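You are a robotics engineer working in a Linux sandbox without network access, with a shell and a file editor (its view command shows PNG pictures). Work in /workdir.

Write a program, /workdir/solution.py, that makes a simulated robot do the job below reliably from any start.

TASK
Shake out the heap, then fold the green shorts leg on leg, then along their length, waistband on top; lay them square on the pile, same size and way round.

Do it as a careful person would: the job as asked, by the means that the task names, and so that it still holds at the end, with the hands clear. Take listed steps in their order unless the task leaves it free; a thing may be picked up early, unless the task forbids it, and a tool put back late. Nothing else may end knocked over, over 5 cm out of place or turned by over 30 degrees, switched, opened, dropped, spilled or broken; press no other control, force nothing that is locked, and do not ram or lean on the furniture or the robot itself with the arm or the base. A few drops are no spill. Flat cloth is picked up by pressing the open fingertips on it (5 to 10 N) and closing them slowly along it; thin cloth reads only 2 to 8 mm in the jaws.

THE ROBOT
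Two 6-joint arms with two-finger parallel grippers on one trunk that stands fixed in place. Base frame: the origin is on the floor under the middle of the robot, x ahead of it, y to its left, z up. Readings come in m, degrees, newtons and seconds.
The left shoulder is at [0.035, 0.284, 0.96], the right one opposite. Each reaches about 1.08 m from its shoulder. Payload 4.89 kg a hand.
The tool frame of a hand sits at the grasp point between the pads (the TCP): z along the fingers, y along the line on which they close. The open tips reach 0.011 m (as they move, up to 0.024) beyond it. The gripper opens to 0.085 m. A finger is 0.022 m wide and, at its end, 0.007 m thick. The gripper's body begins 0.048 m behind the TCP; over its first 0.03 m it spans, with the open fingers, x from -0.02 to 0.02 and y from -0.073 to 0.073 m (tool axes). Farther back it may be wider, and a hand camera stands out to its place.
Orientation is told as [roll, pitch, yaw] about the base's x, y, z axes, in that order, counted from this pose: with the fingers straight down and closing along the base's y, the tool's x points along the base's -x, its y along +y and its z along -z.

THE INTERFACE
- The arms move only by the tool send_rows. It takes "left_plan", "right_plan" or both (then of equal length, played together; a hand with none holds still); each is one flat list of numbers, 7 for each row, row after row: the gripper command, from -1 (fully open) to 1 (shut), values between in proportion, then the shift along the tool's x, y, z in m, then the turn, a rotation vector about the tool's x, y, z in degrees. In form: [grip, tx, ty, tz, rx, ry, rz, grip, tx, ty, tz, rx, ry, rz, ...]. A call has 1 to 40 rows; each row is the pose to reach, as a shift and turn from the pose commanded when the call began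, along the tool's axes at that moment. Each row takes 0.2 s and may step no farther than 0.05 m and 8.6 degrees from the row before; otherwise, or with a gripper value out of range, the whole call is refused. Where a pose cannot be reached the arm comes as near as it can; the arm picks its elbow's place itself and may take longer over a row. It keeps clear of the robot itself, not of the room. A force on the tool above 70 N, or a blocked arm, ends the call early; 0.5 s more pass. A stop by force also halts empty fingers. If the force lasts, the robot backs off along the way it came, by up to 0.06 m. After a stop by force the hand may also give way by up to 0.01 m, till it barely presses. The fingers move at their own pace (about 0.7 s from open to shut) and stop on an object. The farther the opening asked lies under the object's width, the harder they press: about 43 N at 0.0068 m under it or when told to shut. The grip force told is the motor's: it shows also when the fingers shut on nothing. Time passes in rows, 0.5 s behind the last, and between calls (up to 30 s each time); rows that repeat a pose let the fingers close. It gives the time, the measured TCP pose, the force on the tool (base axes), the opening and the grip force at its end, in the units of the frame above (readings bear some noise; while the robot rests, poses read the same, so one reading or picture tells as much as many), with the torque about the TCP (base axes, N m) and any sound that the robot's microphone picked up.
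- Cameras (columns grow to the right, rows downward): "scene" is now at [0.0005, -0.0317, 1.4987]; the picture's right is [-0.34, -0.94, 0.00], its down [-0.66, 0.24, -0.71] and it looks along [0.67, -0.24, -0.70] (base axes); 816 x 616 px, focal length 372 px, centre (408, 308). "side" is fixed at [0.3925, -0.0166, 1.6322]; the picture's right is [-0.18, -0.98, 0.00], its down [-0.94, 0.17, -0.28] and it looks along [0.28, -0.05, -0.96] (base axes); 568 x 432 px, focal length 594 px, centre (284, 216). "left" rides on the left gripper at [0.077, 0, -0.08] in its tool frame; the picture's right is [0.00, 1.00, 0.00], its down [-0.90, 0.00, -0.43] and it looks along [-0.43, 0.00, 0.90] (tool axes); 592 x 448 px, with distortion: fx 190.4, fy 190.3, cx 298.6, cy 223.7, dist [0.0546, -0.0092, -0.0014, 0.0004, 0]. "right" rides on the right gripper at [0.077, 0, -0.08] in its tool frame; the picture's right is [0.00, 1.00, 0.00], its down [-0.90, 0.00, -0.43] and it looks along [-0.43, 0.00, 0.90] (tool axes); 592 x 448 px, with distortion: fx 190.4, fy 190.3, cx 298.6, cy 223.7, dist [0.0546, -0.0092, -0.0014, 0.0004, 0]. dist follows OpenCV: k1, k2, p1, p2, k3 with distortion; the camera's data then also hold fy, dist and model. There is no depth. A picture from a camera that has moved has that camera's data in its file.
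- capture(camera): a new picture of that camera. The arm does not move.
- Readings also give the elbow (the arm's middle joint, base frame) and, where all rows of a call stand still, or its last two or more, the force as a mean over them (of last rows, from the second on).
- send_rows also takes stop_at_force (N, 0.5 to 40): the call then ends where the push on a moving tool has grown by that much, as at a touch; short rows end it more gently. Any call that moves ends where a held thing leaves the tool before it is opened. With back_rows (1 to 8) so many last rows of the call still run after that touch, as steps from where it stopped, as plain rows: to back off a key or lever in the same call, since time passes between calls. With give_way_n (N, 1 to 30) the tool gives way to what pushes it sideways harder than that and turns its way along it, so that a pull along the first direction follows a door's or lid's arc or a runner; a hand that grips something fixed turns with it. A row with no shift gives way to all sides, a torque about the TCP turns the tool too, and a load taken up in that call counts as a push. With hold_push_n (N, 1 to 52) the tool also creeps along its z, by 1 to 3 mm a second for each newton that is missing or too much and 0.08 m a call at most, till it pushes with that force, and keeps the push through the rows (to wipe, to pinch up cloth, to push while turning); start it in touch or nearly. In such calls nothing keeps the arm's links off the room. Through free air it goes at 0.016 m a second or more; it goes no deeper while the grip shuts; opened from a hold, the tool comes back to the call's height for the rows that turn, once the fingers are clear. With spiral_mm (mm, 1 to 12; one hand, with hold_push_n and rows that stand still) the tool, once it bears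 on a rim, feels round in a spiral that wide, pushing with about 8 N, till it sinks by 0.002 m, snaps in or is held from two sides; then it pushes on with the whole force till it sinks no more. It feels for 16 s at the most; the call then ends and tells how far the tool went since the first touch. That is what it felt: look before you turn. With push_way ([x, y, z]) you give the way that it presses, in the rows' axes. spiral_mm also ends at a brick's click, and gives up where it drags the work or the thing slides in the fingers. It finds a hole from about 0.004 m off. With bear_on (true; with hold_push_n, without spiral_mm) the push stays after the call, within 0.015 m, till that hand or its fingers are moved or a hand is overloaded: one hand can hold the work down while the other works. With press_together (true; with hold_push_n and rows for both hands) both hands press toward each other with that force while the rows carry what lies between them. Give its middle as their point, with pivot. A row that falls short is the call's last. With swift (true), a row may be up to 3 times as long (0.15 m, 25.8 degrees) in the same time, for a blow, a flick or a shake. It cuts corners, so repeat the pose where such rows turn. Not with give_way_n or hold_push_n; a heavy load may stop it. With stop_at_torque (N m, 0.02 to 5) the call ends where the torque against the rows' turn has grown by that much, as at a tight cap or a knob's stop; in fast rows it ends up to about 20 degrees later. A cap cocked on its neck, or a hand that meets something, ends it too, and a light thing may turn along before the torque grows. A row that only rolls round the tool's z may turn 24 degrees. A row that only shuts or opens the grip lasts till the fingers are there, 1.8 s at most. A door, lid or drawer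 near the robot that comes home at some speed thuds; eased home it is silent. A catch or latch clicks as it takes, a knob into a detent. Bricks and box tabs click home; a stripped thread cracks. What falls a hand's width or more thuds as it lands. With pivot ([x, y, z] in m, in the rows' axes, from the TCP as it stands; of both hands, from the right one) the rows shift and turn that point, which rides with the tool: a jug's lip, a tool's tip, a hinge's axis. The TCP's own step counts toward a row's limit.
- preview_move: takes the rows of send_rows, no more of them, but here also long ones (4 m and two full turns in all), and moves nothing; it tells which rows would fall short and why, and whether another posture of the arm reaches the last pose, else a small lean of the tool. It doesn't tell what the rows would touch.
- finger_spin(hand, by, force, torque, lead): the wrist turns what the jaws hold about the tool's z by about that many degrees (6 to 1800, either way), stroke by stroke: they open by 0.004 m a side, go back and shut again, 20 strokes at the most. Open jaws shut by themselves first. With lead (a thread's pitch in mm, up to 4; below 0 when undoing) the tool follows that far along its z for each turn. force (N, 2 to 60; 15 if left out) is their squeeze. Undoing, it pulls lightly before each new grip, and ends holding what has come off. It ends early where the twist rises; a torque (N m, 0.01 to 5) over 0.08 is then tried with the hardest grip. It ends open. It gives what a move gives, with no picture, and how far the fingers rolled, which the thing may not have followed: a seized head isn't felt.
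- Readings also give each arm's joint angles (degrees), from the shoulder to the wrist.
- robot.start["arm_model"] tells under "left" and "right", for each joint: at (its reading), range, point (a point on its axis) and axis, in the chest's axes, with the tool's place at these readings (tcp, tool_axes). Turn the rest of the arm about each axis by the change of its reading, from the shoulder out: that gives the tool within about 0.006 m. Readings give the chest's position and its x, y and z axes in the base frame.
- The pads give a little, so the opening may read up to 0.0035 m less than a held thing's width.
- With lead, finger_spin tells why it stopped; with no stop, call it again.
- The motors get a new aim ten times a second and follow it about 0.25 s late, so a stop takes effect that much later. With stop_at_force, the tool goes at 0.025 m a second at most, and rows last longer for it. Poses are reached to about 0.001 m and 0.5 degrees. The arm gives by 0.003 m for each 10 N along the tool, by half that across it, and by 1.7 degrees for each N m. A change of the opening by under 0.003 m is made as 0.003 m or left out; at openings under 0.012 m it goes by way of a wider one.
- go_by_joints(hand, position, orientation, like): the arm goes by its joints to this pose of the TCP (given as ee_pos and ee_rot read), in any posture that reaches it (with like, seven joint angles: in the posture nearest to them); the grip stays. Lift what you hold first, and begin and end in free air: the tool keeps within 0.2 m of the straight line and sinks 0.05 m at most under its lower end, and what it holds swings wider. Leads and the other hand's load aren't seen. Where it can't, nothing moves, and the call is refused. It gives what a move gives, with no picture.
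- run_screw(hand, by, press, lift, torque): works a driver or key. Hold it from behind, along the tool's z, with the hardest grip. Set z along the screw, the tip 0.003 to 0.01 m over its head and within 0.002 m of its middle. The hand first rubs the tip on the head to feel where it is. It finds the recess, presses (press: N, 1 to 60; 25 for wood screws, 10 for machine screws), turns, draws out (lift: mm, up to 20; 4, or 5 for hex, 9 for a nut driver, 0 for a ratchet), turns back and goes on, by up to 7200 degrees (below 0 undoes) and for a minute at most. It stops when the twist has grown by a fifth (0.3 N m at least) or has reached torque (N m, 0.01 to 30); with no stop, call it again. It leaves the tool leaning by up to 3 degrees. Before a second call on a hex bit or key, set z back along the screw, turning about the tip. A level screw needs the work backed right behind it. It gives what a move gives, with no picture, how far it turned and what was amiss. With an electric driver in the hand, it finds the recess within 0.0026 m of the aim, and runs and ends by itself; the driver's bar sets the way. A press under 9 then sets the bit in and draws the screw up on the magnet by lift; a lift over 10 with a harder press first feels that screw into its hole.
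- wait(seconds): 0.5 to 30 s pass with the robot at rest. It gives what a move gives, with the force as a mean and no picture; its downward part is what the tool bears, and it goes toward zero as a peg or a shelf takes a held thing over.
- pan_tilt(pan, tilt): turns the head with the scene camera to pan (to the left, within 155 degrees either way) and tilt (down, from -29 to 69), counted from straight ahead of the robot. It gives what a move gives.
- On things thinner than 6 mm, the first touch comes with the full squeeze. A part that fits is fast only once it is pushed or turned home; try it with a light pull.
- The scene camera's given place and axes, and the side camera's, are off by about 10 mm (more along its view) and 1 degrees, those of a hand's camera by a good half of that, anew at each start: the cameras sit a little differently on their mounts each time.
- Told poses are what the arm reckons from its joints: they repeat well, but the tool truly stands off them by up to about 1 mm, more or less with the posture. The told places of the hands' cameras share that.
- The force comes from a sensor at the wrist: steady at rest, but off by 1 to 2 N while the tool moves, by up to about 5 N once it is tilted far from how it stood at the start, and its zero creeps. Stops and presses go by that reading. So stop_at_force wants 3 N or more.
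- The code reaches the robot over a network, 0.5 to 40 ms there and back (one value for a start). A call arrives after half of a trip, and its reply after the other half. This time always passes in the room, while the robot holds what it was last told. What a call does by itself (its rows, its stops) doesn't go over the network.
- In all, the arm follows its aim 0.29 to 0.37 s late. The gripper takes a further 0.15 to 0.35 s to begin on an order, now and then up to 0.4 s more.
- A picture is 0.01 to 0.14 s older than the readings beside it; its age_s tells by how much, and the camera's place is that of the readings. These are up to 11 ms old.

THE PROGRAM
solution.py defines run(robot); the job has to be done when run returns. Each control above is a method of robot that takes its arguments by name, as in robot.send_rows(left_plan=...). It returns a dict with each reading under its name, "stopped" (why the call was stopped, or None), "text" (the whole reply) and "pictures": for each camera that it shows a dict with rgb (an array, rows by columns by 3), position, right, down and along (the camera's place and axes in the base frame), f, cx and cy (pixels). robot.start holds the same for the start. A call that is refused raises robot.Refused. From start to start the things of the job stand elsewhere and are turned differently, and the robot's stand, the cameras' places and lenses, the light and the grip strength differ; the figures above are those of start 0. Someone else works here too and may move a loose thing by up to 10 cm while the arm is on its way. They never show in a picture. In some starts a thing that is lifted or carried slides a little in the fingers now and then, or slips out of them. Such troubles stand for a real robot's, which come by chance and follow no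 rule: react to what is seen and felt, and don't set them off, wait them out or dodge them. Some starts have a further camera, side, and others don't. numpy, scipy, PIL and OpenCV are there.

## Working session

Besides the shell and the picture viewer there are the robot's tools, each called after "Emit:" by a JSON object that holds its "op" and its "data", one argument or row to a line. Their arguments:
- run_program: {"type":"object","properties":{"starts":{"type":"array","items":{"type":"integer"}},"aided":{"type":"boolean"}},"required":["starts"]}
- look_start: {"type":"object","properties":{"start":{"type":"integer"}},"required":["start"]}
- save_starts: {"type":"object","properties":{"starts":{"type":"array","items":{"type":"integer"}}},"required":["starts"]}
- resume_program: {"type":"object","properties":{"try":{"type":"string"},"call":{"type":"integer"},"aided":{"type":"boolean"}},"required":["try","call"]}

Start 0 reads:
time: 0.0
left_ee_pos: [0.6451, 0.1777, 1.0497]
left_ee_rot: [0.0, 0.0, 0.0]
left_force: [0.0, 0.0, 0.0]
left_moment: [0.0, 0.0, 0.0]
left_gripper_width: 0.0853
left_gripper_force: 0.2
left_joint angles: [10.3, 18.3, 0.0, 82.2, 100.5, 90.0, 10.3]
left_elbow: [0.19, 0.389, 1.3629]
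right_ee_pos: [0.6009, -0.311, 1.0246]
right_ee_rot: [0.0, 0.0, 0.0]
right_force: [0.0, 0.0, 0.0]
right_moment: [0.0, 0.0, 0.0]
right_gripper_width: 0.0853
right_gripper_force: 0.1
right_joint angles: [-2.7, 8.1, 0.0, 98.8, 106.9, 90.0, -2.6]
right_elbow: [0.12, -0.416, 1.3811]
chest position: [0.0, -0.0, 0.96]
chest axes: [[1.0, 0.0, 0.0], [0.0, 1.0, 0.0], [0.0, 0.0, 1.0]]
head pan, tilt: [-20.2, 44.8]
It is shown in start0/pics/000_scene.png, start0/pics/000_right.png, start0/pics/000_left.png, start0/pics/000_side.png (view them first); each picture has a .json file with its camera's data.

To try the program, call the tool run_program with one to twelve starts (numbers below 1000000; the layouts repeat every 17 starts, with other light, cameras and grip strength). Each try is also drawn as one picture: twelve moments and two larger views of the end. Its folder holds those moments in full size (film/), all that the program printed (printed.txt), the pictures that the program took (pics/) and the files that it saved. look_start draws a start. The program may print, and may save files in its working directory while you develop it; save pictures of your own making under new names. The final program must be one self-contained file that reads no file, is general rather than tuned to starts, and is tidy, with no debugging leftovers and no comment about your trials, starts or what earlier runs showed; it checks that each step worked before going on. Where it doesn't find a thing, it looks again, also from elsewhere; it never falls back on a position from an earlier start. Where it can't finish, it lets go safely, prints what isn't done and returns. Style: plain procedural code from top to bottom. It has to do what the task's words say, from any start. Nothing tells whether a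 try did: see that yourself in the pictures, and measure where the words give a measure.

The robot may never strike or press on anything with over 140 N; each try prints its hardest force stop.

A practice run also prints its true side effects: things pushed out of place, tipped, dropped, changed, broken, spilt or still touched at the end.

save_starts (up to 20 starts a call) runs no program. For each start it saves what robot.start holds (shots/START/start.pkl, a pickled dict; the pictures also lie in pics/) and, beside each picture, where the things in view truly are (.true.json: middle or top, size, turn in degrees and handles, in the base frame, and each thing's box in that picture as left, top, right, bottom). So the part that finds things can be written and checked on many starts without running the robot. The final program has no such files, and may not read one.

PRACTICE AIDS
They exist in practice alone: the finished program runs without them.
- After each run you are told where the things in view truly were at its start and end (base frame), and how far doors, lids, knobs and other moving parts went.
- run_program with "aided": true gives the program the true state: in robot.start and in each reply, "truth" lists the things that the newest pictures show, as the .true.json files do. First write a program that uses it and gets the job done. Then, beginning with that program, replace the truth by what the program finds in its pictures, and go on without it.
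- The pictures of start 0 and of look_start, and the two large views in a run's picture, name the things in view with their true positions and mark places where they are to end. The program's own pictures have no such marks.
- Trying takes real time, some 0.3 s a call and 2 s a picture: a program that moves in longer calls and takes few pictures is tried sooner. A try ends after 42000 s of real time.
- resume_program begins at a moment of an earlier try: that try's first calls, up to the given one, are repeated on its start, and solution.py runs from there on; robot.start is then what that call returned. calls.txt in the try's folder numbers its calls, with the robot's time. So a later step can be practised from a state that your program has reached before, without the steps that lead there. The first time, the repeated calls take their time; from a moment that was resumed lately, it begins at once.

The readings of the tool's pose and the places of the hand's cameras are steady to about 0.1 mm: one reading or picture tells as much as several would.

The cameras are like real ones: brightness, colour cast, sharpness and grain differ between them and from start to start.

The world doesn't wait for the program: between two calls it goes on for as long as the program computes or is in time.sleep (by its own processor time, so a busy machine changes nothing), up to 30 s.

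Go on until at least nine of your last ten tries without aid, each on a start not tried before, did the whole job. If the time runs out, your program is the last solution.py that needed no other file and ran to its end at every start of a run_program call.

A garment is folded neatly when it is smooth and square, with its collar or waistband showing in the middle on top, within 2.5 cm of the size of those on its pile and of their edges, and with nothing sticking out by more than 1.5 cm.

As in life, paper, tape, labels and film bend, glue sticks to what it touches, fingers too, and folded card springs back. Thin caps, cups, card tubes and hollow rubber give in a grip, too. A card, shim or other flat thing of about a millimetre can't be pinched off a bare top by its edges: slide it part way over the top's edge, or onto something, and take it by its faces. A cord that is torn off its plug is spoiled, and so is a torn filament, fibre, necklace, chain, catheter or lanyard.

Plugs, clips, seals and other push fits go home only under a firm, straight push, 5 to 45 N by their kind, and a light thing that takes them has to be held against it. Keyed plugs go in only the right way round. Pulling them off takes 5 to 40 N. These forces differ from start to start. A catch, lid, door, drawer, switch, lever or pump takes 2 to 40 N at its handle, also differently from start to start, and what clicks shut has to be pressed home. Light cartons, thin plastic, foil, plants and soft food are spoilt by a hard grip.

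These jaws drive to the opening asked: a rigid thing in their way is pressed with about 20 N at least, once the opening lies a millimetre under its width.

```bash
cd /workdir; ls -laR . | head -50; nproc; free -g; python3 -V; pip list 2>/dev/null
```

```text
.:
total 16
drwxr-xr-x  4 agent agent 4096 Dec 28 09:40 .
drwxr-xr-x 22 root  root  4096 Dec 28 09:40 ..
drwxr-xr-x  2 agent agent 4096 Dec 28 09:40 pics
drwxr-xr-x  3 agent agent 4096 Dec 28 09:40 start0

./pics:
total 8
drwxr-xr-x 2 agent agent 4096 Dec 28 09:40 .
drwxr-xr-x 4 agent agent 4096 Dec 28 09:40 ..

./start0:
total 12
drwxr-xr-x 3 agent agent 4096 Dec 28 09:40 .
drwxr-xr-x 4 agent agent 4096 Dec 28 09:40 ..
drwxr-xr-x 2 agent agent 4096 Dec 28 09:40 pics

./start0/pics:
total 1576
drwxr-xr-x 2 agent agent   4096 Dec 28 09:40 .
drwxr-xr-x 3 agent agent   4096 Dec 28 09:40 ..
-rw-r--r-- 1 agent agent    272 Jan  1  1970 000_left.json
-rw-r--r-- 1 agent agent 294803 Jan  1  1970 000_left.png
-rw-r--r-- 1 agent agent    274 Jan  1  1970 000_right.json
-rw-r--r-- 1 agent agent 358864 Jan  1  1970 000_right.png
-rw-r--r-- 1 agent agent    197 Jan  1  1970 000_scene.json
-rw-r--r-- 1 agent agent 570715 Jan  1  1970 000_scene.png
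-rw-r--r-- 1 agent agent    199 Jan  1  1970 000_side.json
-rw-r--r-- 1 agent agent 360352 Jan  1  1970 000_side.png
2
               total        used        free      shared  buff/cache   available
Mem:               3           0           3           0           0           3
Swap:              0           0           0
Python 3.13.15
```

View /workdir/start0/pics/000_scene.png

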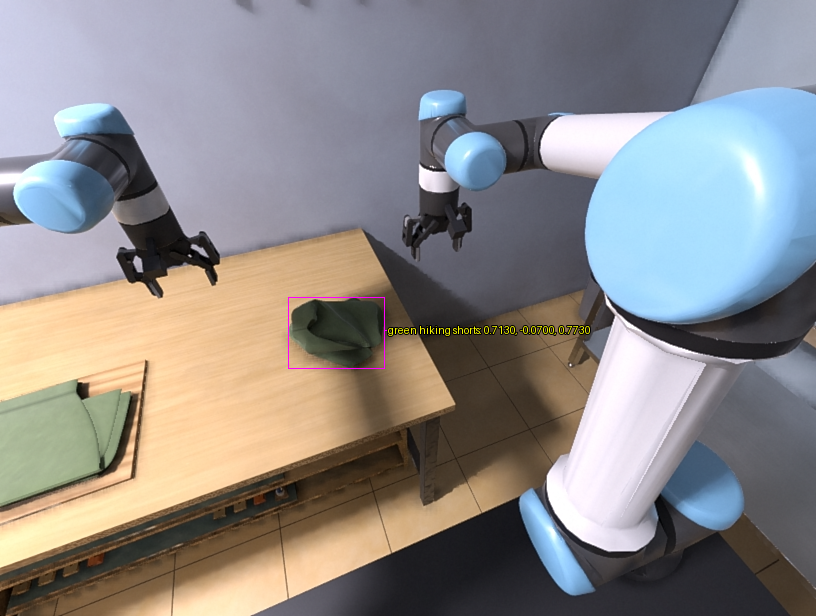

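View /workdir/start0/pics/000_side.png

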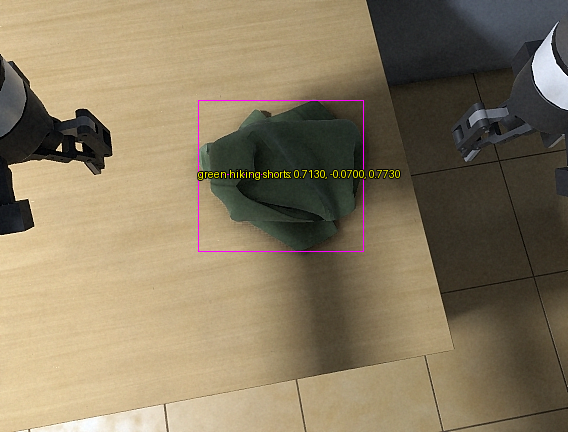

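View /workdir/start0/pics/000_left.png

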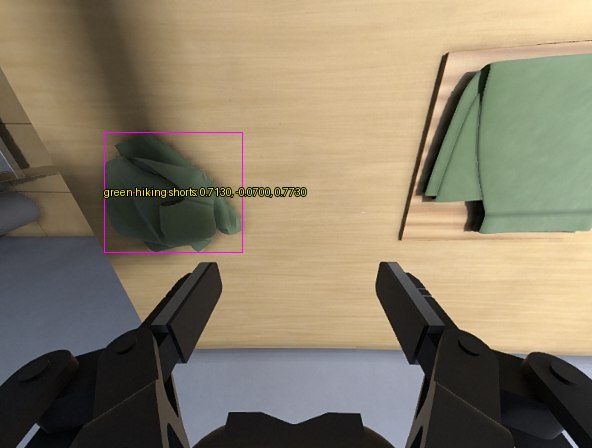

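View /workdir/start0/pics/000_right.png

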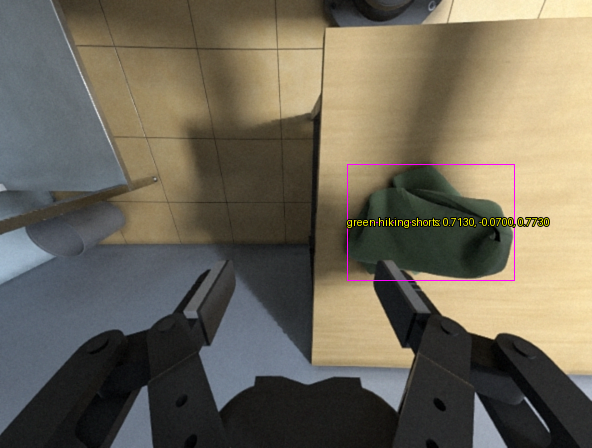

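Emit:
{"op": "save_starts", "data": {
  "starts": [0,1,2,3,4,5,6,7,8,9,10,11,12,13,14,15,16]
}}

```text
shots/0: start.pkl, pics/000_scene.true.json, pics/000_right.true.json, pics/000_left.true.json, pics/000_side.true.json
shots/1: start.pkl, pics/000_scene.true.json, pics/000_right.true.json, pics/000_left.true.json, pics/000_side.true.json
shots/2: start.pkl, pics/000_scene.true.json, pics/000_right.true.json, pics/000_left.true.json, pics/000_side.true.json
shots/3: start.pkl, pics/000_scene.true.json, pics/000_right.true.json, pics/000_left.true.json, pics/000_side.true.json
shots/4: start.pkl, pics/000_scene.true.json, pics/000_right.true.json, pics/000_left.true.json, pics/000_side.true.json
shots/5: start.pkl, pics/000_scene.true.json, pics/000_right.true.json, pics/000_left.true.json, pics/000_side.true.json
shots/6: start.pkl, pics/000_scene.true.json, pics/000_right.true.json, pics/000_left.true.json, pics/000_side.true.json
shots/7: start.pkl, pics/000_scene.true.json, pics/000_right.true.json, pics/000_left.true.json, pics/000_side.true.json
shots/8: start.pkl, pics/000_scene.true.json, pics/000_right.true.json, pics/000_left.true.json, pics/000_side.true.json
shots/9: start.pkl, pics/000_scene.true.json, pics/000_right.true.json, pics/000_left.true.json, pics/000_side.true.json
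shots/10: start.pkl, pics/000_scene.true.json, pics/000_right.true.json, pics/000_left.true.json, pics/000_side.true.json
shots/11: start.pkl, pics/000_scene.true.json, pics/000_right.true.json, pics/000_left.true.json, pics/000_side.true.json
shots/12: start.pkl, pics/000_scene.true.json, pics/000_right.true.json, pics/000_left.true.json, pics/000_side.true.json
shots/13: start.pkl, pics/000_scene.true.json, pics/000_right.true.json, pics/000_left.true.json, pics/000_side.true.json
shots/14: start.pkl, pics/000_scene.true.json, pics/000_right.true.json, pics/000_left.true.json, pics/000_side.true.json
shots/15: start.pkl, pics/000_scene.true.json, pics/000_right.true.json, pics/000_left.true.json, pics/000_side.true.json
shots/16: start.pkl, pics/000_scene.true.json, pics/000_right.true.json, pics/000_left.true.json, pics/000_side.true.json
```

```bash
cd /workdir; cat start0/pics/*.json; python3 -c "
import numpy, scipy, PIL, cv2
print(numpy.__version__, scipy.__version__, PIL.__version__, cv2.__version__)"; python3 -c "import matplotlib" ; which gcc g++ cc clang
```

```text
{"position": [0.5677, 0.1775, 1.1309], "right": [-0.0, 1.0, 0.0016], "down": [0.9026, -0.0007, 0.4305], "along": [0.4305, 0.0014, -0.9026], "f": 190.4, "cx": 298.6, "cy": 223.7, "fy": 190.3, "dist": [0.0546, -0.0092, -0.0014, 0.0004, 0], "model": "radial", "age_s": 0.023}{"position": [0.5244, -0.3111, 1.1053], "right": [0.0004, 1.0, 0.001], "down": [0.9024, -0.0008, 0.4308], "along": [0.4308, 0.0007, -0.9024], "f": 190.4, "cx": 298.6, "cy": 223.7, "fy": 190.3, "dist": [0.0546, -0.0092, -0.0014, 0.0004, 0], "model": "radial", "age_s": 0.043}{"position": [0.0005, -0.0317, 1.4987], "right": [-0.3446, -0.9387, 0.0], "down": [-0.661, 0.2427, -0.71], "along": [0.6665, -0.2447, -0.7042], "f": 372.4, "cx":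 408.0, "cy": 308.0, "age_s": 0.037}{"position": [0.3925, -0.0166, 1.6322], "right": [-0.1756, -0.9845, 0.0], "down": [-0.9445, 0.1685, -0.282], "along": [0.2776, -0.0495, -0.9594], "f": 593.5, "cx": 284.0, "cy": 216.0, "age_s": 0.068}2.3.5 1.16.1 12.3.0 4.12.0Traceback (most recent call last):
  File "<string>", line 1, in <module>
    import matplotlib
ModuleNotFoundError: No module named 'matplotlib'
which: no gcc in (/usr/local/sbin:/usr/local/bin:/usr/sbin:/usr/bin:/sbin:/bin)
which: no g++ in (/usr/local/sbin:/usr/local/bin:/usr/sbin:/usr/bin:/sbin:/bin)
which: no cc in (/usr/local/sbin:/usr/local/bin:/usr/sbin:/usr/bin:/sbin:/bin)
which: no clang in (/usr/local/sbin:/usr/local/bin:/usr/sbin:/usr/bin:/sbin:/bin)
```

```bash
cd /workdir; cat shots/0/pics/*.true.json; echo; python3 -c "
import pickle,numpy as np
s=pickle.load(open('shots/0/start.pkl','rb'))
for k,v in s.items():
    if k=='pictures':
        for c,p in v.items(): print(c,{a:(b if a!='rgb' else b.shape) for a,b in p.items()})
    else: print(k,v)
"
for i in $(seq 0 16); do echo $i; cat shots/$i/pics/000_scene.true.json; echo; done
```

```text
{"time_s": 0.0, "things": [{"name": "green hiking shorts", "centre": [0.713, -0.07, 0.773], "corners": [[0.584, -0.078, 0.743], [0.693, -0.203, 0.748], [0.824, -0.15, 0.75], [0.772, 0.046, 0.742]], "top_z": 0.86, "own_corners": [[0.668, -0.052, 0.741], [0.653, -0.168, 0.741], [0.758, -0.201, 0.745], [0.809, -0.059, 0.743]], "lies_open": 0.19, "neck": [0.721, -0.149, 0.741], "box": [104, 132, 242, 252]}]}{"time_s": 0.0, "things": [{"name": "green hiking shorts", "centre": [0.713, -0.07, 0.773], "corners": [[0.584, -0.078, 0.743], [0.693, -0.203, 0.748], [0.824, -0.15, 0.75], [0.772, 0.046, 0.742]], "top_z": 0.86, "own_corners": [[0.668, -0.052, 0.741], [0.653, -0.168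, 0.741], [0.758, -0.201, 0.745], [0.809, -0.059, 0.743]], "lies_open": 0.19, "neck": [0.721, -0.149, 0.741], "box": [347, 164, 514, 280]}]}{"time_s": 0.0, "things": [{"name": "green hiking shorts", "centre": [0.713, -0.07, 0.773], "corners": [[0.584, -0.078, 0.743], [0.693, -0.203, 0.748], [0.824, -0.15, 0.75], [0.772, 0.046, 0.742]], "top_z": 0.86, "own_corners": [[0.668, -0.052, 0.741], [0.653, -0.168, 0.741], [0.758, -0.201, 0.745], [0.809, -0.059, 0.743]], "lies_open": 0.19, "neck": [0.721, -0.149, 0.741], "box": [288, 297, 384, 368]}]}{"time_s": 0.0, "things": [{"name": "green hiking shorts", "centre": [0.713, -0.07, 0.773], "corners": [[0.584, -0.078, 0.743], [0.693, -0.203, 0.748], [0.824, -0.15, 0.75], [0.772, 0.046, 0.742]], "top_z": 0.86, "own_corners": [[0.668, -0.052, 0.741], [0.653, -0.168, 0.741], [0.758, -0.201, 0.745], [0.809, -0.059, 0.743]], "lies_open": 0.19, "neck": [0.721, -0.149, 0.741], "box": [198, 100, 363, 251]}]}
stopped None
text time: 0.0
left_ee_pos: [0.6451, 0.1777, 1.0497]
left_ee_rot: [0.0, 0.0, 0.0]
left_force: [0.0, 0.0, 0.0]
left_moment: [0.0, 0.0, 0.0]
left_gripper_width: 0.0853
left_gripper_force: 0.2
left_joint angles: [10.3, 18.3, 0.0, 82.2, 100.5, 90.0, 10.3]
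left_elbow: [0.19, 0.389, 1.3629]
right_ee_pos: [0.6009, -0.311, 1.0246]
right_ee_rot: [0.0, 0.0, 0.0]
right_force: [0.0, 0.0, 0.0]
right_moment: [0.0, 0.0, 0.0]
right_gripper_width: 0.0853
right_gripper_force: 0.1
right_joint angles: [-2.7, 8.1, 0.0, 98.8, 106.9, 90.0, -2.6]
right_elbow: [0.12, -0.416, 1.3811]
chest position: [0.0, -0.0, 0.96]
chest axes: [[1.0, 0.0, 0.0], [0.0, 1.0, 0.0], [0.0, 0.0, 1.0]]
head pan, tilt: [-20.2, 44.8]
time 0.0
left_ee_pos [0.6451, 0.1777, 1.0497]
left_ee_rot [0.0, 0.0, 0.0]
left_force [0.0, 0.0, 0.0]
left_moment [0.0, 0.0, 0.0]
left_gripper_width 0.0853
left_gripper_force 0.2
left_joint angles [10.3, 18.3, 0.0, 82.2, 100.5, 90.0, 10.3]
left_elbow [0.19, 0.389, 1.3629]
right_ee_pos [0.6009, -0.311, 1.0246]
right_ee_rot [0.0, 0.0, 0.0]
right_force [0.0, 0.0, 0.0]
right_moment [0.0, 0.0, 0.0]
right_gripper_width 0.0853
right_gripper_force 0.1
right_joint angles [-2.7, 8.1, 0.0, 98.8, 106.9, 90.0, -2.6]
right_elbow [0.12, -0.416, 1.3811]
chest position [0.0, -0.0, 0.96]
chest axes [[1.0, 0.0, 0.0], [0.0, 1.0, 0.0], [0.0, 0.0, 1.0]]
head pan, tilt [-20.2, 44.8]
scene {'position': array([ 5.0000e-04, -3.1700e-02,  1.4987e+00]), 'right': array([-0.3446, -0.9387,  0.    ]), 'down': array([-0.661 ,  0.2427, -0.71  ]), 'along': array([ 0.6665, -0.2447, -0.7042]), 'f': 372.4, 'cx': 408.0, 'cy': 308.0, 'age_s': 0.037, 'rgb': (616, 816, 3)}
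right {'position': array([ 0.5244, -0.3111,  1.1053]), 'right': array([4.e-04, 1.e+00, 1.e-03]), 'down': array([ 9.024e-01, -8.000e-04,  4.308e-01]), 'along': array([ 4.308e-01,  7.000e-04, -9.024e-01]), 'f': 190.4, 'cx': 298.6, 'cy': 223.7, 'fy': 190.3, 'dist': array([ 0.0546, -0.0092, -0.0014,  0.0004,  0.    ]), 'model': 'radial', 'age_s': 0.043, 'rgb': (448, 592, 3)}
left {'position': array([0.5677, 0.1775, 1.1309]), 'right': array([-0.    ,  1.    ,  0.0016]), 'down': array([ 9.026e-01, -7.000e-04,  4.305e-01]), 'along': array([ 0.4305,  0.0014, -0.9026]), 'f': 190.4, 'cx': 298.6, 'cy': 223.7, 'fy': 190.3, 'dist': array([ 0.0546, -0.0092, -0.0014,  0.0004,  0.    ]), 'model': 'radial', 'age_s': 0.023, 'rgb': (448, 592, 3)}
side {'position': array([ 0.3925, -0.0166,  1.6322]), 'right': array([-0.1756, -0.9845,  0.    ]), 'down': array([-0.9445,  0.1685, -0.282 ]), 'along': array([ 0.2776, -0.0495, -0.9594]), 'f': 593.5, 'cx': 284.0, 'cy': 216.0, 'age_s': 0.068, 'rgb': (432, 568, 3)}
arm_model {'left': {'at': [10.28, 18.33, 0.0, 82.19, 100.49, 90.02, 10.29], 'range': [[-170.0, 170.0], [-95.0, 112.0], [0.0, 0.0], [2.0, 164.0], [-66.0, 273.0], [-170.0, 170.0], [-175.0, 175.0]], 'point': [[0.06, 0.42, 0.0], [0.0354, 0.2842, 0.0], [0.0354, 0.2842, 0.0], [0.1903, 0.3892, 0.4034], [0.5695, 0.3204, 0.3318], [0.5468, 0.1955, 0.3318], [0.6452, 0.1777, 0.2318]], 'axis': [[0.0, 0.0, -1.0], [0.1785, 0.9839, 0.0], [0.0, 0.0, 0.0], [0.1785, 0.9839, 0.0], [-0.1785, -0.9839, 0.0], [0.9839, -0.1785, -0.0006], [0.0006, -0.0004, 1.0]], 'slides': [False, False, False, False, False, False, False], 'tcp': [0.6451, 0.1777, 0.0897], 'tool_axes': [[-1.0, -0.0002, 0.0006], [-0.0002, 1.0, 0.0004], [-0.0006, 0.0004, -1.0]]}, 'right': {'at': [-2.65, 8.14, 0.0, 98.8, 106.93, 90.01, -2.65], 'range':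 [[-170.0, 170.0], [-95.0, 112.0], [0.0, 0.0], [2.0, 164.0], [-66.0, 273.0], [-170.0, 170.0], [-175.0, 175.0]], 'point': [[0.06, -0.42, 0.0], [0.0664, -0.2822, 0.0], [0.0664, -0.2822, 0.0], [0.1204, -0.4158, 0.4207], [0.495, -0.4331, 0.3065], [0.5009, -0.3063, 0.3065], [0.6008, -0.3109, 0.2065]], 'axis': [[0.0, 0.0, 1.0], [0.0463, 0.9989, 0.0], [0.0, 0.0, 0.0], [0.0463, 0.9989, 0.0], [-0.0463, -0.9989, 0.0], [-0.9989, 0.0463, 0.0001], [-0.0001, -0.0001, -1.0]], 'slides': [False, False, False, False, False, False, False], 'tcp': [0.6008, -0.3109, 0.0645], 'tool_axes': [[-1.0, 0.0, 0.0001], [0.0, 1.0, -0.0001], [-0.0001, -0.0001, -1.0]]}}
0
{"time_s": 0.0, "things": [{"name": "green hiking shorts", "centre": [0.713, -0.07, 0.773], "corners": [[0.584, -0.078, 0.743], [0.693, -0.203, 0.748], [0.824, -0.15, 0.75], [0.772, 0.046, 0.742]], "top_z": 0.86, "own_corners": [[0.668, -0.052, 0.741], [0.653, -0.168, 0.741], [0.758, -0.201, 0.745], [0.809, -0.059, 0.743]], "lies_open": 0.19, "neck": [0.721, -0.149, 0.741], "box": [288, 297, 384, 368]}]}
1
{"time_s": 0.0, "things": [{"name": "green hiking shorts", "centre": [0.767, 0.003, 0.773], "corners": [[0.64, -0.021, 0.743], [0.765, -0.132, 0.748], [0.888, -0.061, 0.75], [0.81, 0.126, 0.742]], "top_z": 0.86, "own_corners": [[0.72, 0.015, 0.741], [0.721, -0.102, 0.741], [0.829, -0.121, 0.745], [0.861, 0.027, 0.743]], "lies_open": 0.19, "neck": [0.785, -0.074, 0.741], "box": [349, 276, 444, 348]}, {"name": "folded green shorts", "centre": [0.671, 0.523, 0.773], "size": [0.317, 0.278, 0.016], "yaw": -104.0, "tilt": 0, "foot_top_z": [0.765, 0.781], "box": [89, 294, 251, 393]}, {"name": "folded green shorts", "centre": [0.671, 0.534, 0.757], "size": [0.317, 0.278, 0.016], "yaw": -107.0, "tilt": 0, "foot_top_z": [0.746, 0.767], "box": [131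, 307, 251, 396]}, {"name": "pile board", "centre": [0.676, 0.528, 0.744], "size": [0.34, 0.32, 0.009], "yaw": -105.0, "tilt": 0, "foot_top_z": [0.74, 0.749], "box": [80, 294, 278, 413]}]}
2
{"time_s": 0.0, "things": [{"name": "green hiking shorts", "centre": [0.792, -0.047, 0.773], "corners": [[0.663, -0.029, 0.743], [0.745, -0.174, 0.748], [0.884, -0.148, 0.75], [0.873, 0.054, 0.742]], "top_z": 0.86, "own_corners": [[0.751, -0.021, 0.741], [0.713, -0.132, 0.741], [0.809, -0.185, 0.745], [0.888, -0.057, 0.743]], "lies_open": 0.19, "neck": [0.783, -0.127, 0.741], "box": [379, 273, 462, 341]}, {"name": "folded green shorts", "centre": [0.751, 0.352, 0.773], "size": [0.317, 0.278, 0.016], "yaw": -97.0, "tilt": 0, "foot_top_z": [0.765, 0.781], "box": [205, 279, 334, 353]}, {"name": "folded green shorts", "centre": [0.744, 0.359, 0.757], "size": [0.317, 0.278, 0.016], "yaw": -99.0, "tilt": 0, "foot_top_z": [0.746, 0.767], "box": [213, 286, 333, 356]}, {"name": "pile board", "centre": [0.755, 0.357, 0.744], "size": [0.34, 0.32, 0.009], "yaw": -98.0, "tilt": 0, "foot_top_z": [0.74, 0.749], "box": [196, 280, 348, 368]}]}
3
{"time_s": 0.0, "things": [{"name": "green hiking shorts", "centre": [0.692, -0.054, 0.773], "corners": [[0.564, -0.032, 0.743], [0.641, -0.179, 0.748], [0.781, -0.158, 0.75], [0.776, 0.045, 0.742]], "top_z": 0.86, "own_corners": [[0.652, -0.026, 0.741], [0.611, -0.136, 0.741], [0.705, -0.192, 0.745], [0.788, -0.066, 0.743]], "lies_open": 0.19, "neck": [0.681, -0.133, 0.741], "box": [370, 270, 475, 355]}, {"name": "folded green shorts", "centre": [0.663, 0.394, 0.773], "size": [0.317, 0.278, 0.016], "yaw": -78.0, "tilt": 0, "foot_top_z": [0.765, 0.781], "box": [144, 278, 291, 377]}, {"name": "folded green shorts", "centre": [0.657, 0.399, 0.757], "size": [0.317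, 0.278, 0.016], "yaw": -80.0, "tilt": 0, "foot_top_z": [0.746, 0.767], "box": [143, 282, 283, 377]}, {"name": "pile board", "centre": [0.665, 0.4, 0.744], "size": [0.34, 0.32, 0.009], "yaw": -79.0, "tilt": 0, "foot_top_z": [0.74, 0.749], "box": [137, 270, 303, 396]}]}
4
{"time_s": 0.0, "things": [{"name": "green hiking shorts", "centre": [0.499, -0.086, 0.773], "corners": [[0.382, -0.141, 0.743], [0.53, -0.218, 0.748], [0.632, -0.12, 0.75], [0.512, 0.043, 0.742]], "top_z": 0.859, "own_corners": [[0.451, -0.086, 0.741], [0.48, -0.2, 0.741], [0.589, -0.192, 0.745], [0.585, -0.041, 0.743]], "lies_open": 0.19, "neck": [0.536, -0.157, 0.741], "box": [363, 282, 454, 351]}]}
5
{"time_s": 0.0, "things": [{"name": "green hiking shorts", "centre": [0.671, -0.013, 0.773], "corners": [[0.545, -0.047, 0.743], [0.678, -0.149, 0.748], [0.795, -0.069, 0.75], [0.705, 0.112, 0.742]], "top_z": 0.859, "own_corners": [[0.623, -0.005, 0.741], [0.632, -0.122, 0.741], [0.741, -0.133, 0.745], [0.763, 0.016, 0.743]], "lies_open": 0.19, "neck": [0.694, -0.089, 0.741], "box": [373, 285, 454, 347]}, {"name": "folded green shorts", "centre": [0.648, 0.513, 0.773], "size": [0.317, 0.278, 0.016], "yaw": -87.0, "tilt": 0, "foot_top_z": [0.765, 0.781], "box": [171, 287, 295, 356]}, {"name": "folded green shorts", "centre": [0.64, 0.512, 0.757], "size": [0.317, 0.278, 0.016], "yaw": -89.0, "tilt": 0, "foot_top_z": [0.746, 0.767], "box": [184, 289, 294, 357]}, {"name": "pile board", "centre": [0.651, 0.518, 0.744], "size": [0.34, 0.32, 0.009], "yaw": -88.0, "tilt": 0, "foot_top_z": [0.74, 0.749], "box": [166, 285, 306, 369]}]}
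6
{"time_s": 0.0, "things": [{"name": "green hiking shorts", "centre": [0.702, 0.03, 0.773], "corners": [[0.573, 0.018, 0.743], [0.686, -0.104, 0.748], [0.815, -0.046, 0.75], [0.757, 0.148, 0.742]], "top_z": 0.859, "own_corners": [[0.656, 0.047, 0.741], [0.645, -0.07, 0.741], [0.751, -0.1, 0.745], [0.798, 0.044, 0.743]], "lies_open": 0.19, "neck": [0.712, -0.049, 0.741], "box": [363, 279, 445, 345]}]}
7
{"time_s": 0.0, "things": [{"name": "green hiking shorts", "centre": [0.694, 0.039, 0.773], "corners": [[0.579, -0.02, 0.743], [0.73, -0.091, 0.748], [0.828, 0.011, 0.75], [0.701, 0.169, 0.742]], "top_z": 0.859, "own_corners": [[0.646, 0.038, 0.741], [0.679, -0.075, 0.741], [0.788, -0.062, 0.745], [0.778, 0.088, 0.743]], "lies_open": 0.19, "neck": [0.733, -0.03, 0.741], "box": [354, 292, 444, 357]}, {"name": "folded green shorts", "centre": [0.672, 0.459, 0.773], "size": [0.317, 0.278, 0.016], "yaw": -71.0, "tilt": 0, "foot_top_z": [0.765, 0.781], "box": [185, 290, 304, 372]}, {"name": "folded green shorts", "centre": [0.66, 0.469, 0.757], "size": [0.317, 0.278, 0.016], "yaw": -74.0, "tilt": 0, "foot_top_z": [0.746, 0.767], "box": [183, 293, 299, 373]}, {"name": "pile board", "centre": [0.674, 0.466, 0.744], "size": [0.34, 0.32, 0.009], "yaw": -72.0, "tilt": 0, "foot_top_z": [0.74, 0.749], "box": [179, 282, 316, 390]}]}
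8
{"time_s": 0.0, "things": [{"name": "green hiking shorts", "centre": [0.709, -0.038, 0.773], "corners": [[0.585, -0.075, 0.743], [0.72, -0.173, 0.748], [0.835, -0.091, 0.75], [0.741, 0.088, 0.742]], "top_z": 0.859, "own_corners": [[0.662, -0.031, 0.741], [0.673, -0.148, 0.741], [0.783, -0.156, 0.745], [0.801, -0.006, 0.743]], "lies_open": 0.18, "neck": [0.735, -0.114, 0.741], "box": [377, 283, 464, 349]}, {"name": "folded green shorts", "centre": [0.674, 0.489, 0.773], "size": [0.317, 0.278, 0.016], "yaw": -80.0, "tilt": 0, "foot_top_z": [0.765, 0.781], "box": [160, 287, 289, 366]}, {"name": "folded green shorts", "centre": [0.669, 0.493, 0.757], "size": [0.317, 0.278, 0.016], "yaw": -82.0, "tilt": 0, "foot_top_z": [0.746, 0.767], "box": [159, 290, 289, 367]}, {"name": "pile board", "centre": [0.677, 0.495, 0.744], "size": [0.34, 0.32, 0.009], "yaw": -81.0, "tilt": 0, "foot_top_z": [0.74, 0.749], "box": [153, 282, 297, 382]}]}
9
{"time_s": 0.0, "things": [{"name": "green hiking shorts", "centre": [0.68, -0.016, 0.773], "corners": [[0.551, -0.026, 0.743], [0.662, -0.151, 0.748], [0.792, -0.095, 0.75], [0.737, 0.1, 0.742]], "top_z": 0.859, "own_corners": [[0.635, 0.001, 0.741], [0.621, -0.116, 0.741], [0.727, -0.147, 0.745], [0.776, -0.004, 0.743]], "lies_open": 0.19, "neck": [0.689, -0.096, 0.741], "box": [374, 283, 464, 356]}, {"name": "folded green shorts", "centre": [0.695, 0.409, 0.773], "size": [0.317, 0.278, 0.016], "yaw": -84.0, "tilt": 0, "foot_top_z": [0.765, 0.781], "box": [193, 275, 321, 349]}, {"name": "folded green shorts", "centre": [0.689, 0.41, 0.757], "size": [0.317, 0.278, 0.016], "yaw": -87.0, "tilt": 0, "foot_top_z": [0.746, 0.767], "box": [192, 278, 320, 349]}, {"name": "pile board", "centre": [0.699, 0.414, 0.744], "size": [0.34, 0.32, 0.009], "yaw":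 -85.0, "tilt": 0, "foot_top_z": [0.74, 0.749], "box": [185, 273, 329, 363]}]}
10
{"time_s": 0.0, "things": [{"name": "green hiking shorts", "centre": [0.449, -0.303, 0.773], "corners": [[0.321, -0.28, 0.743], [0.398, -0.428, 0.748], [0.538, -0.407, 0.75], [0.533, -0.205, 0.742]], "top_z": 0.859, "own_corners": [[0.41, -0.275, 0.741], [0.367, -0.385, 0.741], [0.461, -0.442, 0.745], [0.545, -0.316, 0.743]], "lies_open": 0.19, "neck": [0.438, -0.382, 0.741], "box": [316, 332, 409, 406]}, {"name": "folded green shorts", "centre": [0.414, 0.241, 0.773], "size": [0.317, 0.278, 0.016], "yaw": -78.0, "tilt": 0, "foot_top_z": [0.765, 0.781], "box": [12, 461, 244, 616]}, {"name": "pile board", "centre": [0.416, 0.247, 0.744], "size": [0.34, 0.32, 0.009], "yaw": -79.0, "tilt": 0, "foot_top_z": [0.74, 0.749], "box": [10, 432, 273, 616]}, {"name": "folded green shorts", "centre": [0.409, 0.246, 0.757], "size": [0.317, 0.278, 0.016], "yaw": -81.0, "tilt": 0, "foot_top_z": [0.746, 0.767], "box": [134, 487, 242, 616]}]}
11
{"time_s": 0.0, "things": [{"name": "green hiking shorts", "centre": [0.51, -0.073, 0.773], "corners": [[0.402, -0.144, 0.743], [0.559, -0.199, 0.748], [0.646, -0.087, 0.75], [0.504, 0.057, 0.742]], "top_z": 0.86, "own_corners": [[0.462, -0.079, 0.741], [0.507, -0.188, 0.741], [0.615, -0.164, 0.745], [0.589, -0.015, 0.743]], "lies_open": 0.19, "neck": [0.556, -0.137, 0.741], "box": [363, 277, 473, 360]}, {"name": "folded green shorts", "centre": [0.52, 0.492, 0.773], "size": [0.317, 0.278, 0.016], "yaw": -106.0, "tilt": 0, "foot_top_z": [0.765, 0.781], "box": [71, 276, 245, 393]}, {"name": "folded green shorts", "centre": [0.52, 0.503, 0.757], "size": [0.317, 0.278, 0.016], "yaw": -108.0, "tilt": 0, "foot_top_z": [0.746, 0.767], "box": [143, 277, 245, 395]}, {"name":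 "pile board", "centre": [0.525, 0.496, 0.744], "size": [0.34, 0.32, 0.009], "yaw": -107.0, "tilt": 0, "foot_top_z": [0.74, 0.749], "box": [64, 273, 272, 413]}]}
12
{"time_s": 0.0, "things": [{"name": "green hiking shorts", "centre": [0.569, -0.062, 0.773], "corners": [[0.46, 0.009, 0.743], [0.473, -0.157, 0.748], [0.61, -0.192, 0.75], [0.685, -0.004, 0.742]], "top_z": 0.859, "own_corners": [[0.544, -0.021, 0.741], [0.462, -0.105, 0.741], [0.526, -0.194, 0.745], [0.652, -0.111, 0.743]], "lies_open": 0.18, "neck": [0.528, -0.13, 0.741], "box": [343, 269, 462, 371]}]}
13
{"time_s": 0.0, "things": [{"name": "green hiking shorts", "centre": [0.573, 0.204, 0.773], "corners": [[0.47, 0.125, 0.743], [0.631, 0.083, 0.748], [0.709, 0.2, 0.75], [0.556, 0.333, 0.742]], "top_z": 0.86, "own_corners": [[0.525, 0.194, 0.741], [0.578, 0.089, 0.741], [0.684, 0.121, 0.745], [0.646, 0.267, 0.743]], "lies_open": 0.19, "neck": [0.624, 0.143, 0.741], "box": [334, 294, 438, 374]}, {"name": "folded green shorts", "centre": [0.489, 0.74, 0.773], "size": [0.317, 0.278, 0.016], "yaw": -98.0, "tilt": 0, "foot_top_z": [0.765, 0.781], "box": [134, 274, 233, 371]}, {"name": "folded green shorts", "centre": [0.483, 0.748, 0.757], "size": [0.317, 0.278, 0.016], "yaw": -101.0, "tilt": 0, "foot_top_z": [0.746, 0.767], "box": [166, 275, 233, 372]}, {"name": "pile board", "centre": [0.493, 0.744, 0.744], "size": [0.34, 0.32, 0.009], "yaw": -99.0, "tilt": 0, "foot_top_z": [0.74, 0.749], "box": [165, 273, 266, 383]}]}
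14
{"time_s": 0.0, "things": [{"name": "green hiking shorts", "centre": [0.802, 0.126, 0.773], "corners": [[0.673, 0.116, 0.743], [0.784, -0.008, 0.748], [0.914, 0.048, 0.75], [0.859, 0.243, 0.742]], "top_z": 0.859, "own_corners": [[0.757, 0.144, 0.741], [0.743, 0.027, 0.741], [0.849, -0.004, 0.745], [0.898, 0.138, 0.743]], "lies_open": 0.19, "neck": [0.811, 0.047, 0.741], "box": [382, 284, 457, 344]}, {"name": "folded green shorts", "centre": [0.793, 0.517, 0.773], "size": [0.317, 0.278, 0.016], "yaw": -81.0, "tilt": 0, "foot_top_z": [0.765, 0.781], "box": [246, 277, 350, 329]}, {"name": "folded green shorts", "centre": [0.787, 0.52, 0.757], "size": [0.317, 0.278, 0.016], "yaw": -84.0, "tilt": 0, "foot_top_z": [0.746, 0.767], "box": [246, 284, 349, 332]}, {"name": "pile board", "centre": [0.796, 0.523, 0.744], "size": [0.34, 0.32, 0.009], "yaw": -82.0, "tilt": 0, "foot_top_z": [0.74, 0.749], "box": [240, 278, 358, 340]}]}
15
{"time_s": 0.0, "things": [{"name": "green hiking shorts", "centre": [0.523, 0.044, 0.773], "corners": [[0.405, -0.011, 0.743], [0.553, -0.088, 0.748], [0.656, 0.009, 0.75], [0.536, 0.173, 0.742]], "top_z": 0.859, "own_corners": [[0.475, 0.044, 0.741], [0.503, -0.07, 0.741], [0.613, -0.063, 0.745], [0.609, 0.088, 0.743]], "lies_open": 0.19, "neck": [0.559, -0.028, 0.741], "box": [361, 281, 454, 357]}, {"name": "folded green shorts", "centre": [0.542, 0.548, 0.773], "size": [0.317, 0.278, 0.016], "yaw": -65.0, "tilt": 0, "foot_top_z": [0.765, 0.781], "box": [162, 259, 283, 348]}, {"name": "folded green shorts", "centre": [0.525, 0.561, 0.757], "size": [0.317, 0.278, 0.016], "yaw": -67.0, "tilt": 0, "foot_top_z": [0.746, 0.767], "box": [161, 262, 279, 348]}, {"name": "pile board", "centre": [0.544, 0.554, 0.744], "size": [0.34, 0.32, 0.009], "yaw": -66.0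, "tilt": 0, "foot_top_z": [0.74, 0.749], "box": [158, 249, 297, 365]}]}
16
{"time_s": 0.0, "things": [{"name": "green hiking shorts", "centre": [0.781, 0.09, 0.773], "corners": [[0.653, 0.113, 0.743], [0.73, -0.036, 0.748], [0.869, -0.014, 0.75], [0.865, 0.188, 0.742]], "top_z": 0.86, "own_corners": [[0.741, 0.118, 0.741], [0.699, 0.008, 0.741], [0.793, -0.049, 0.745], [0.877, 0.077, 0.743]], "lies_open": 0.19, "neck": [0.77, 0.011, 0.741], "box": [380, 260, 476, 338]}, {"name": "folded green shorts", "centre": [0.754, 0.522, 0.773], "size": [0.317, 0.278, 0.016], "yaw": -98.0, "tilt": 0, "foot_top_z": [0.765, 0.781], "box": [181, 245, 321, 330]}, {"name": "folded green shorts", "centre": [0.749, 0.53, 0.757], "size": [0.317, 0.278, 0.016], "yaw": -100.0, "tilt": 0, "foot_top_z": [0.746, 0.767], "box": [196, 259, 320, 333]}, {"name": "pile board", "centre": [0.759, 0.526, 0.744], "size": [0.34, 0.32, 0.009], "yaw": -99.0, "tilt": 0, "foot_top_z": [0.74, 0.749], "box": [172, 245, 343, 348]}]}
```

```bash
cd /workdir; mkdir -p tmp; cat > mont.py <<'E'
import sys,cv2,numpy as np
def mont(files,cols,scale,out,labels=None):
    ims=[cv2.imread(f) if isinstance(f,str) else f for f in files]
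    ims=[cv2.resize(i,None,fx=scale,fy=scale,interpolation=cv2.INTER_AREA if scale<1 else cv2.INTER_CUBIC) for i in ims]
    h=max(i.shape[0] for i in ims);w=max(i.shape[1] for i in ims)
    rows=(len(ims)+cols-1)//cols
    M=np.zeros((rows*h,cols*w,3),np.uint8)
    for k,i in enumerate(ims):
        r,c=divmod(k,cols);M[r*h:r*h+i.shape[0],c*w:c*w+i.shape[1]]=i
        l=labels[k] if labels else (files[k][-28:] if isinstance(files[k],str) else str(k))
        cv2.putText(M,l,(c*w+3,r*h+14),0,0.45,(0,0,255),1)
    cv2.imwrite(out,M)
if __name__=='__main__':
    mont(sys.argv[4:],int(sys.argv[2]),float(sys.argv[3]),sys.argv[1])
E
python3 mont.py tmp/a.png 3 0.7 shots/{0..8}/pics/000_scene.png; python3 mont.py tmp/b.png 3 0.7 shots/{9..16}/pics/000_scene.png
```

```text
(no output)
```

View /workdir/tmp/a.png

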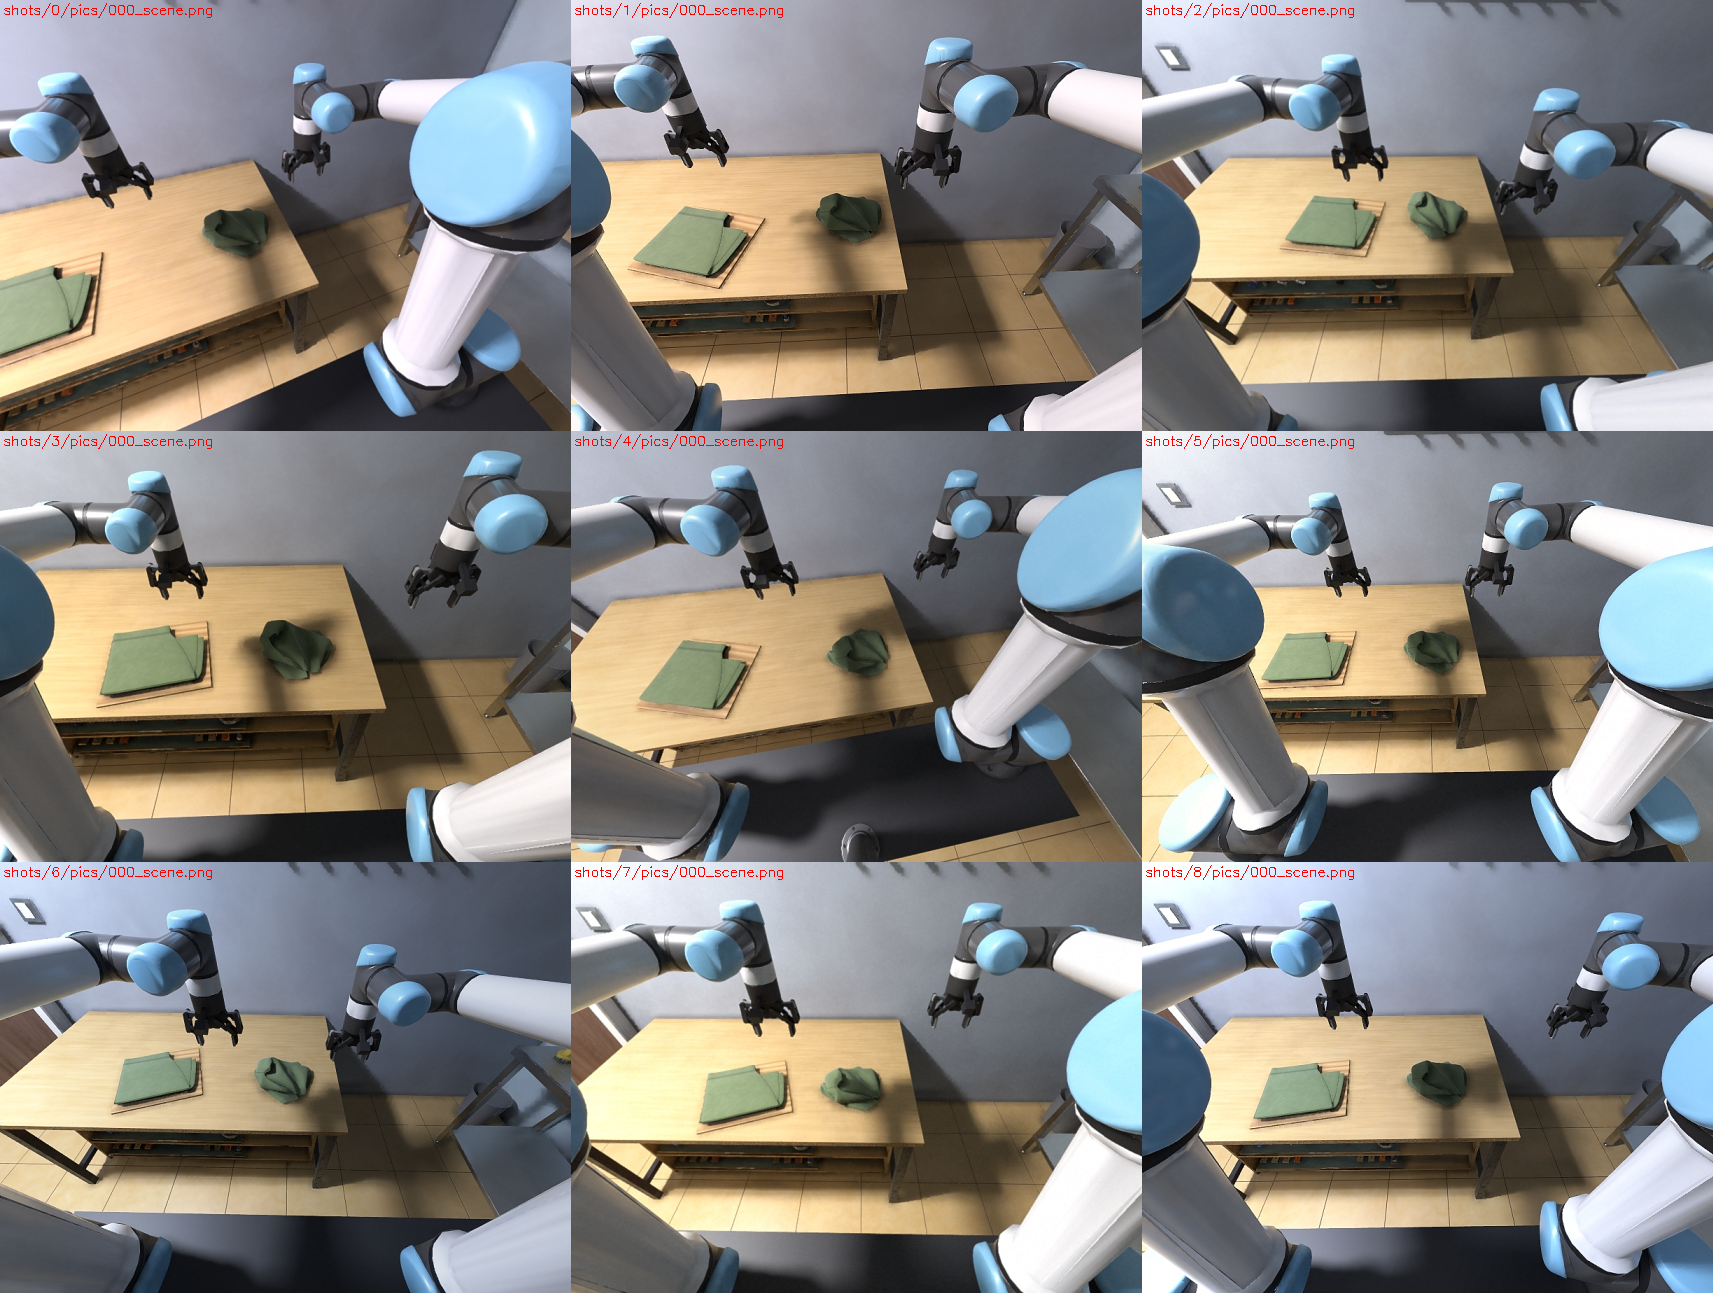

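View /workdir/tmp/b.png

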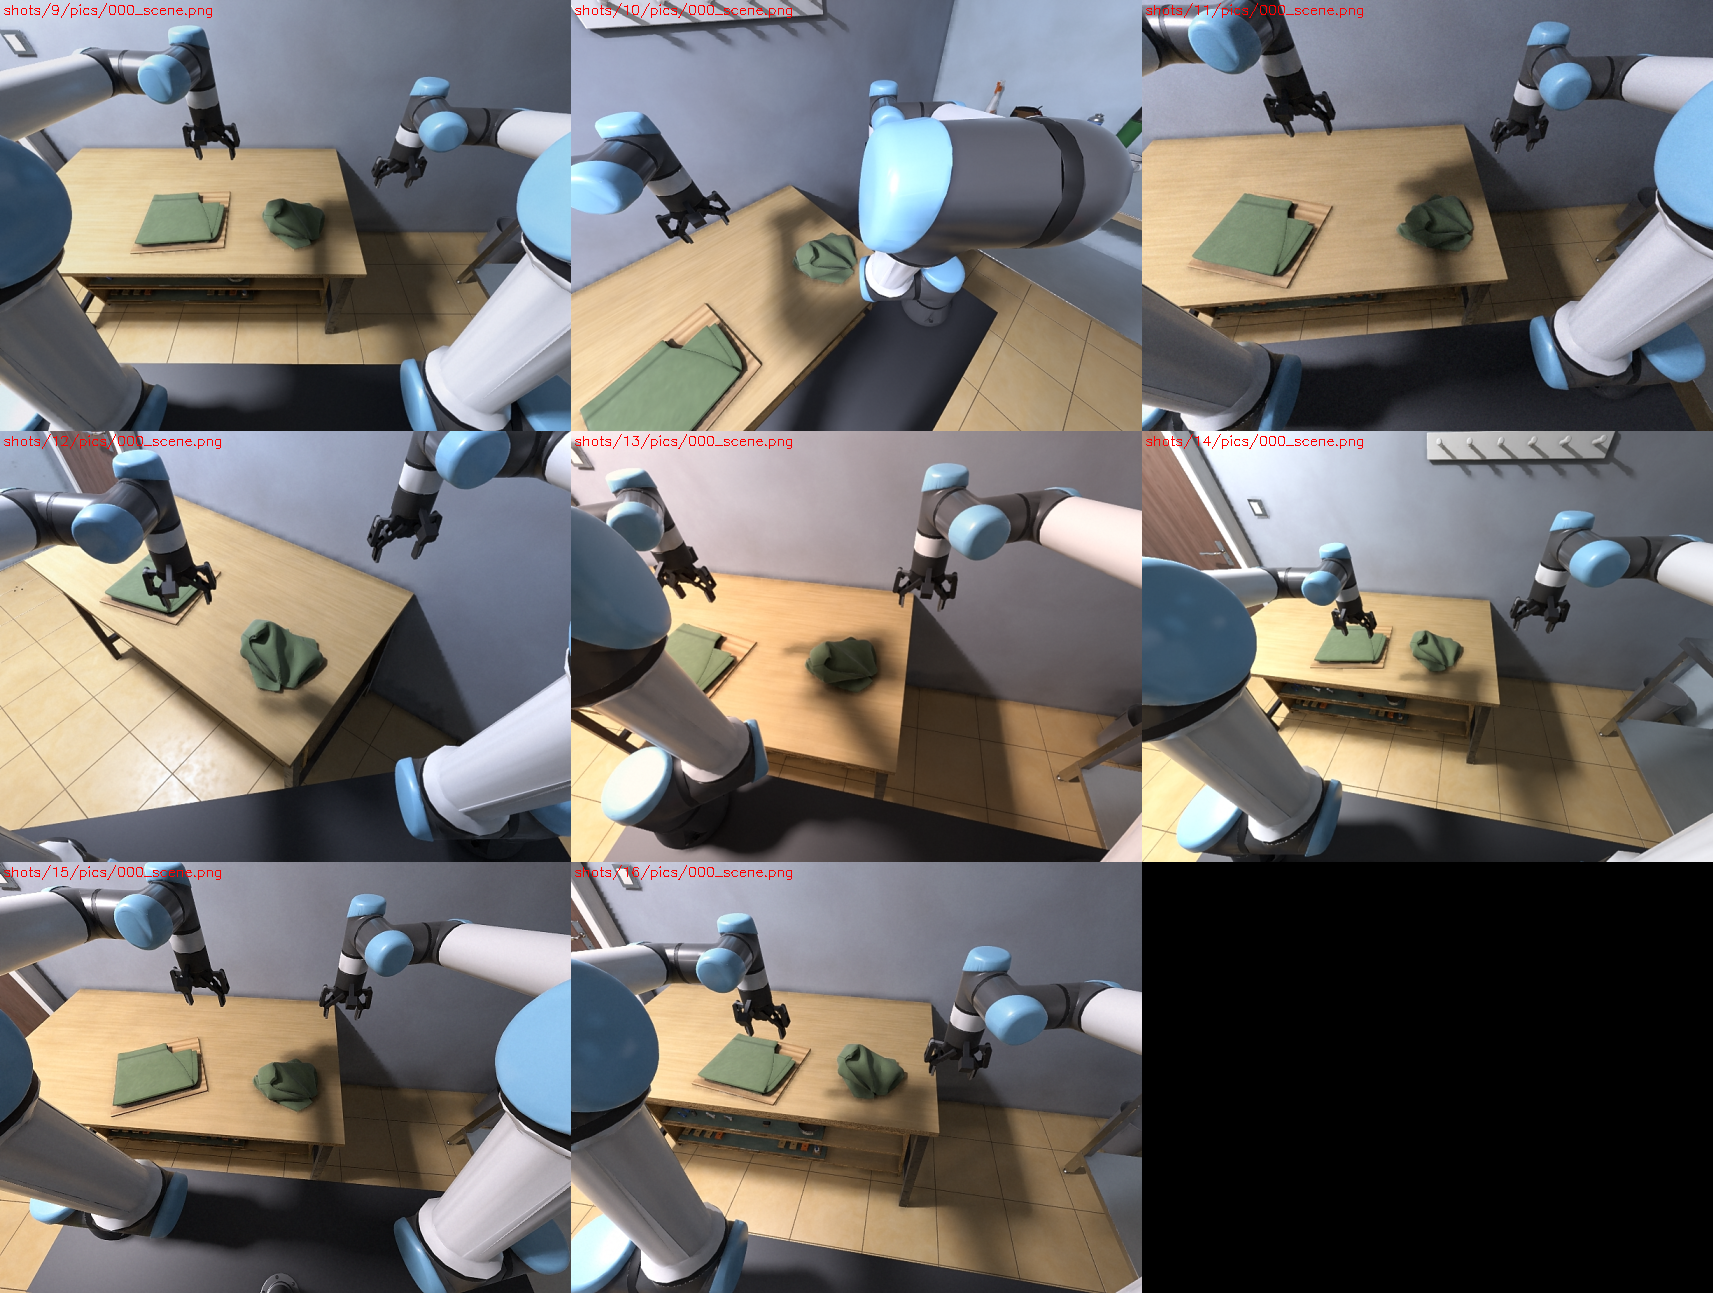

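```bash
cd /workdir; python3 mont.py tmp/a.png 3 1.0 shots/{0..8}/pics/000_side.png; python3 mont.py tmp/b.png 3 1.0 shots/{1,2,3,7,9,14}/pics/000_left.png
```

```text
(no output)
```

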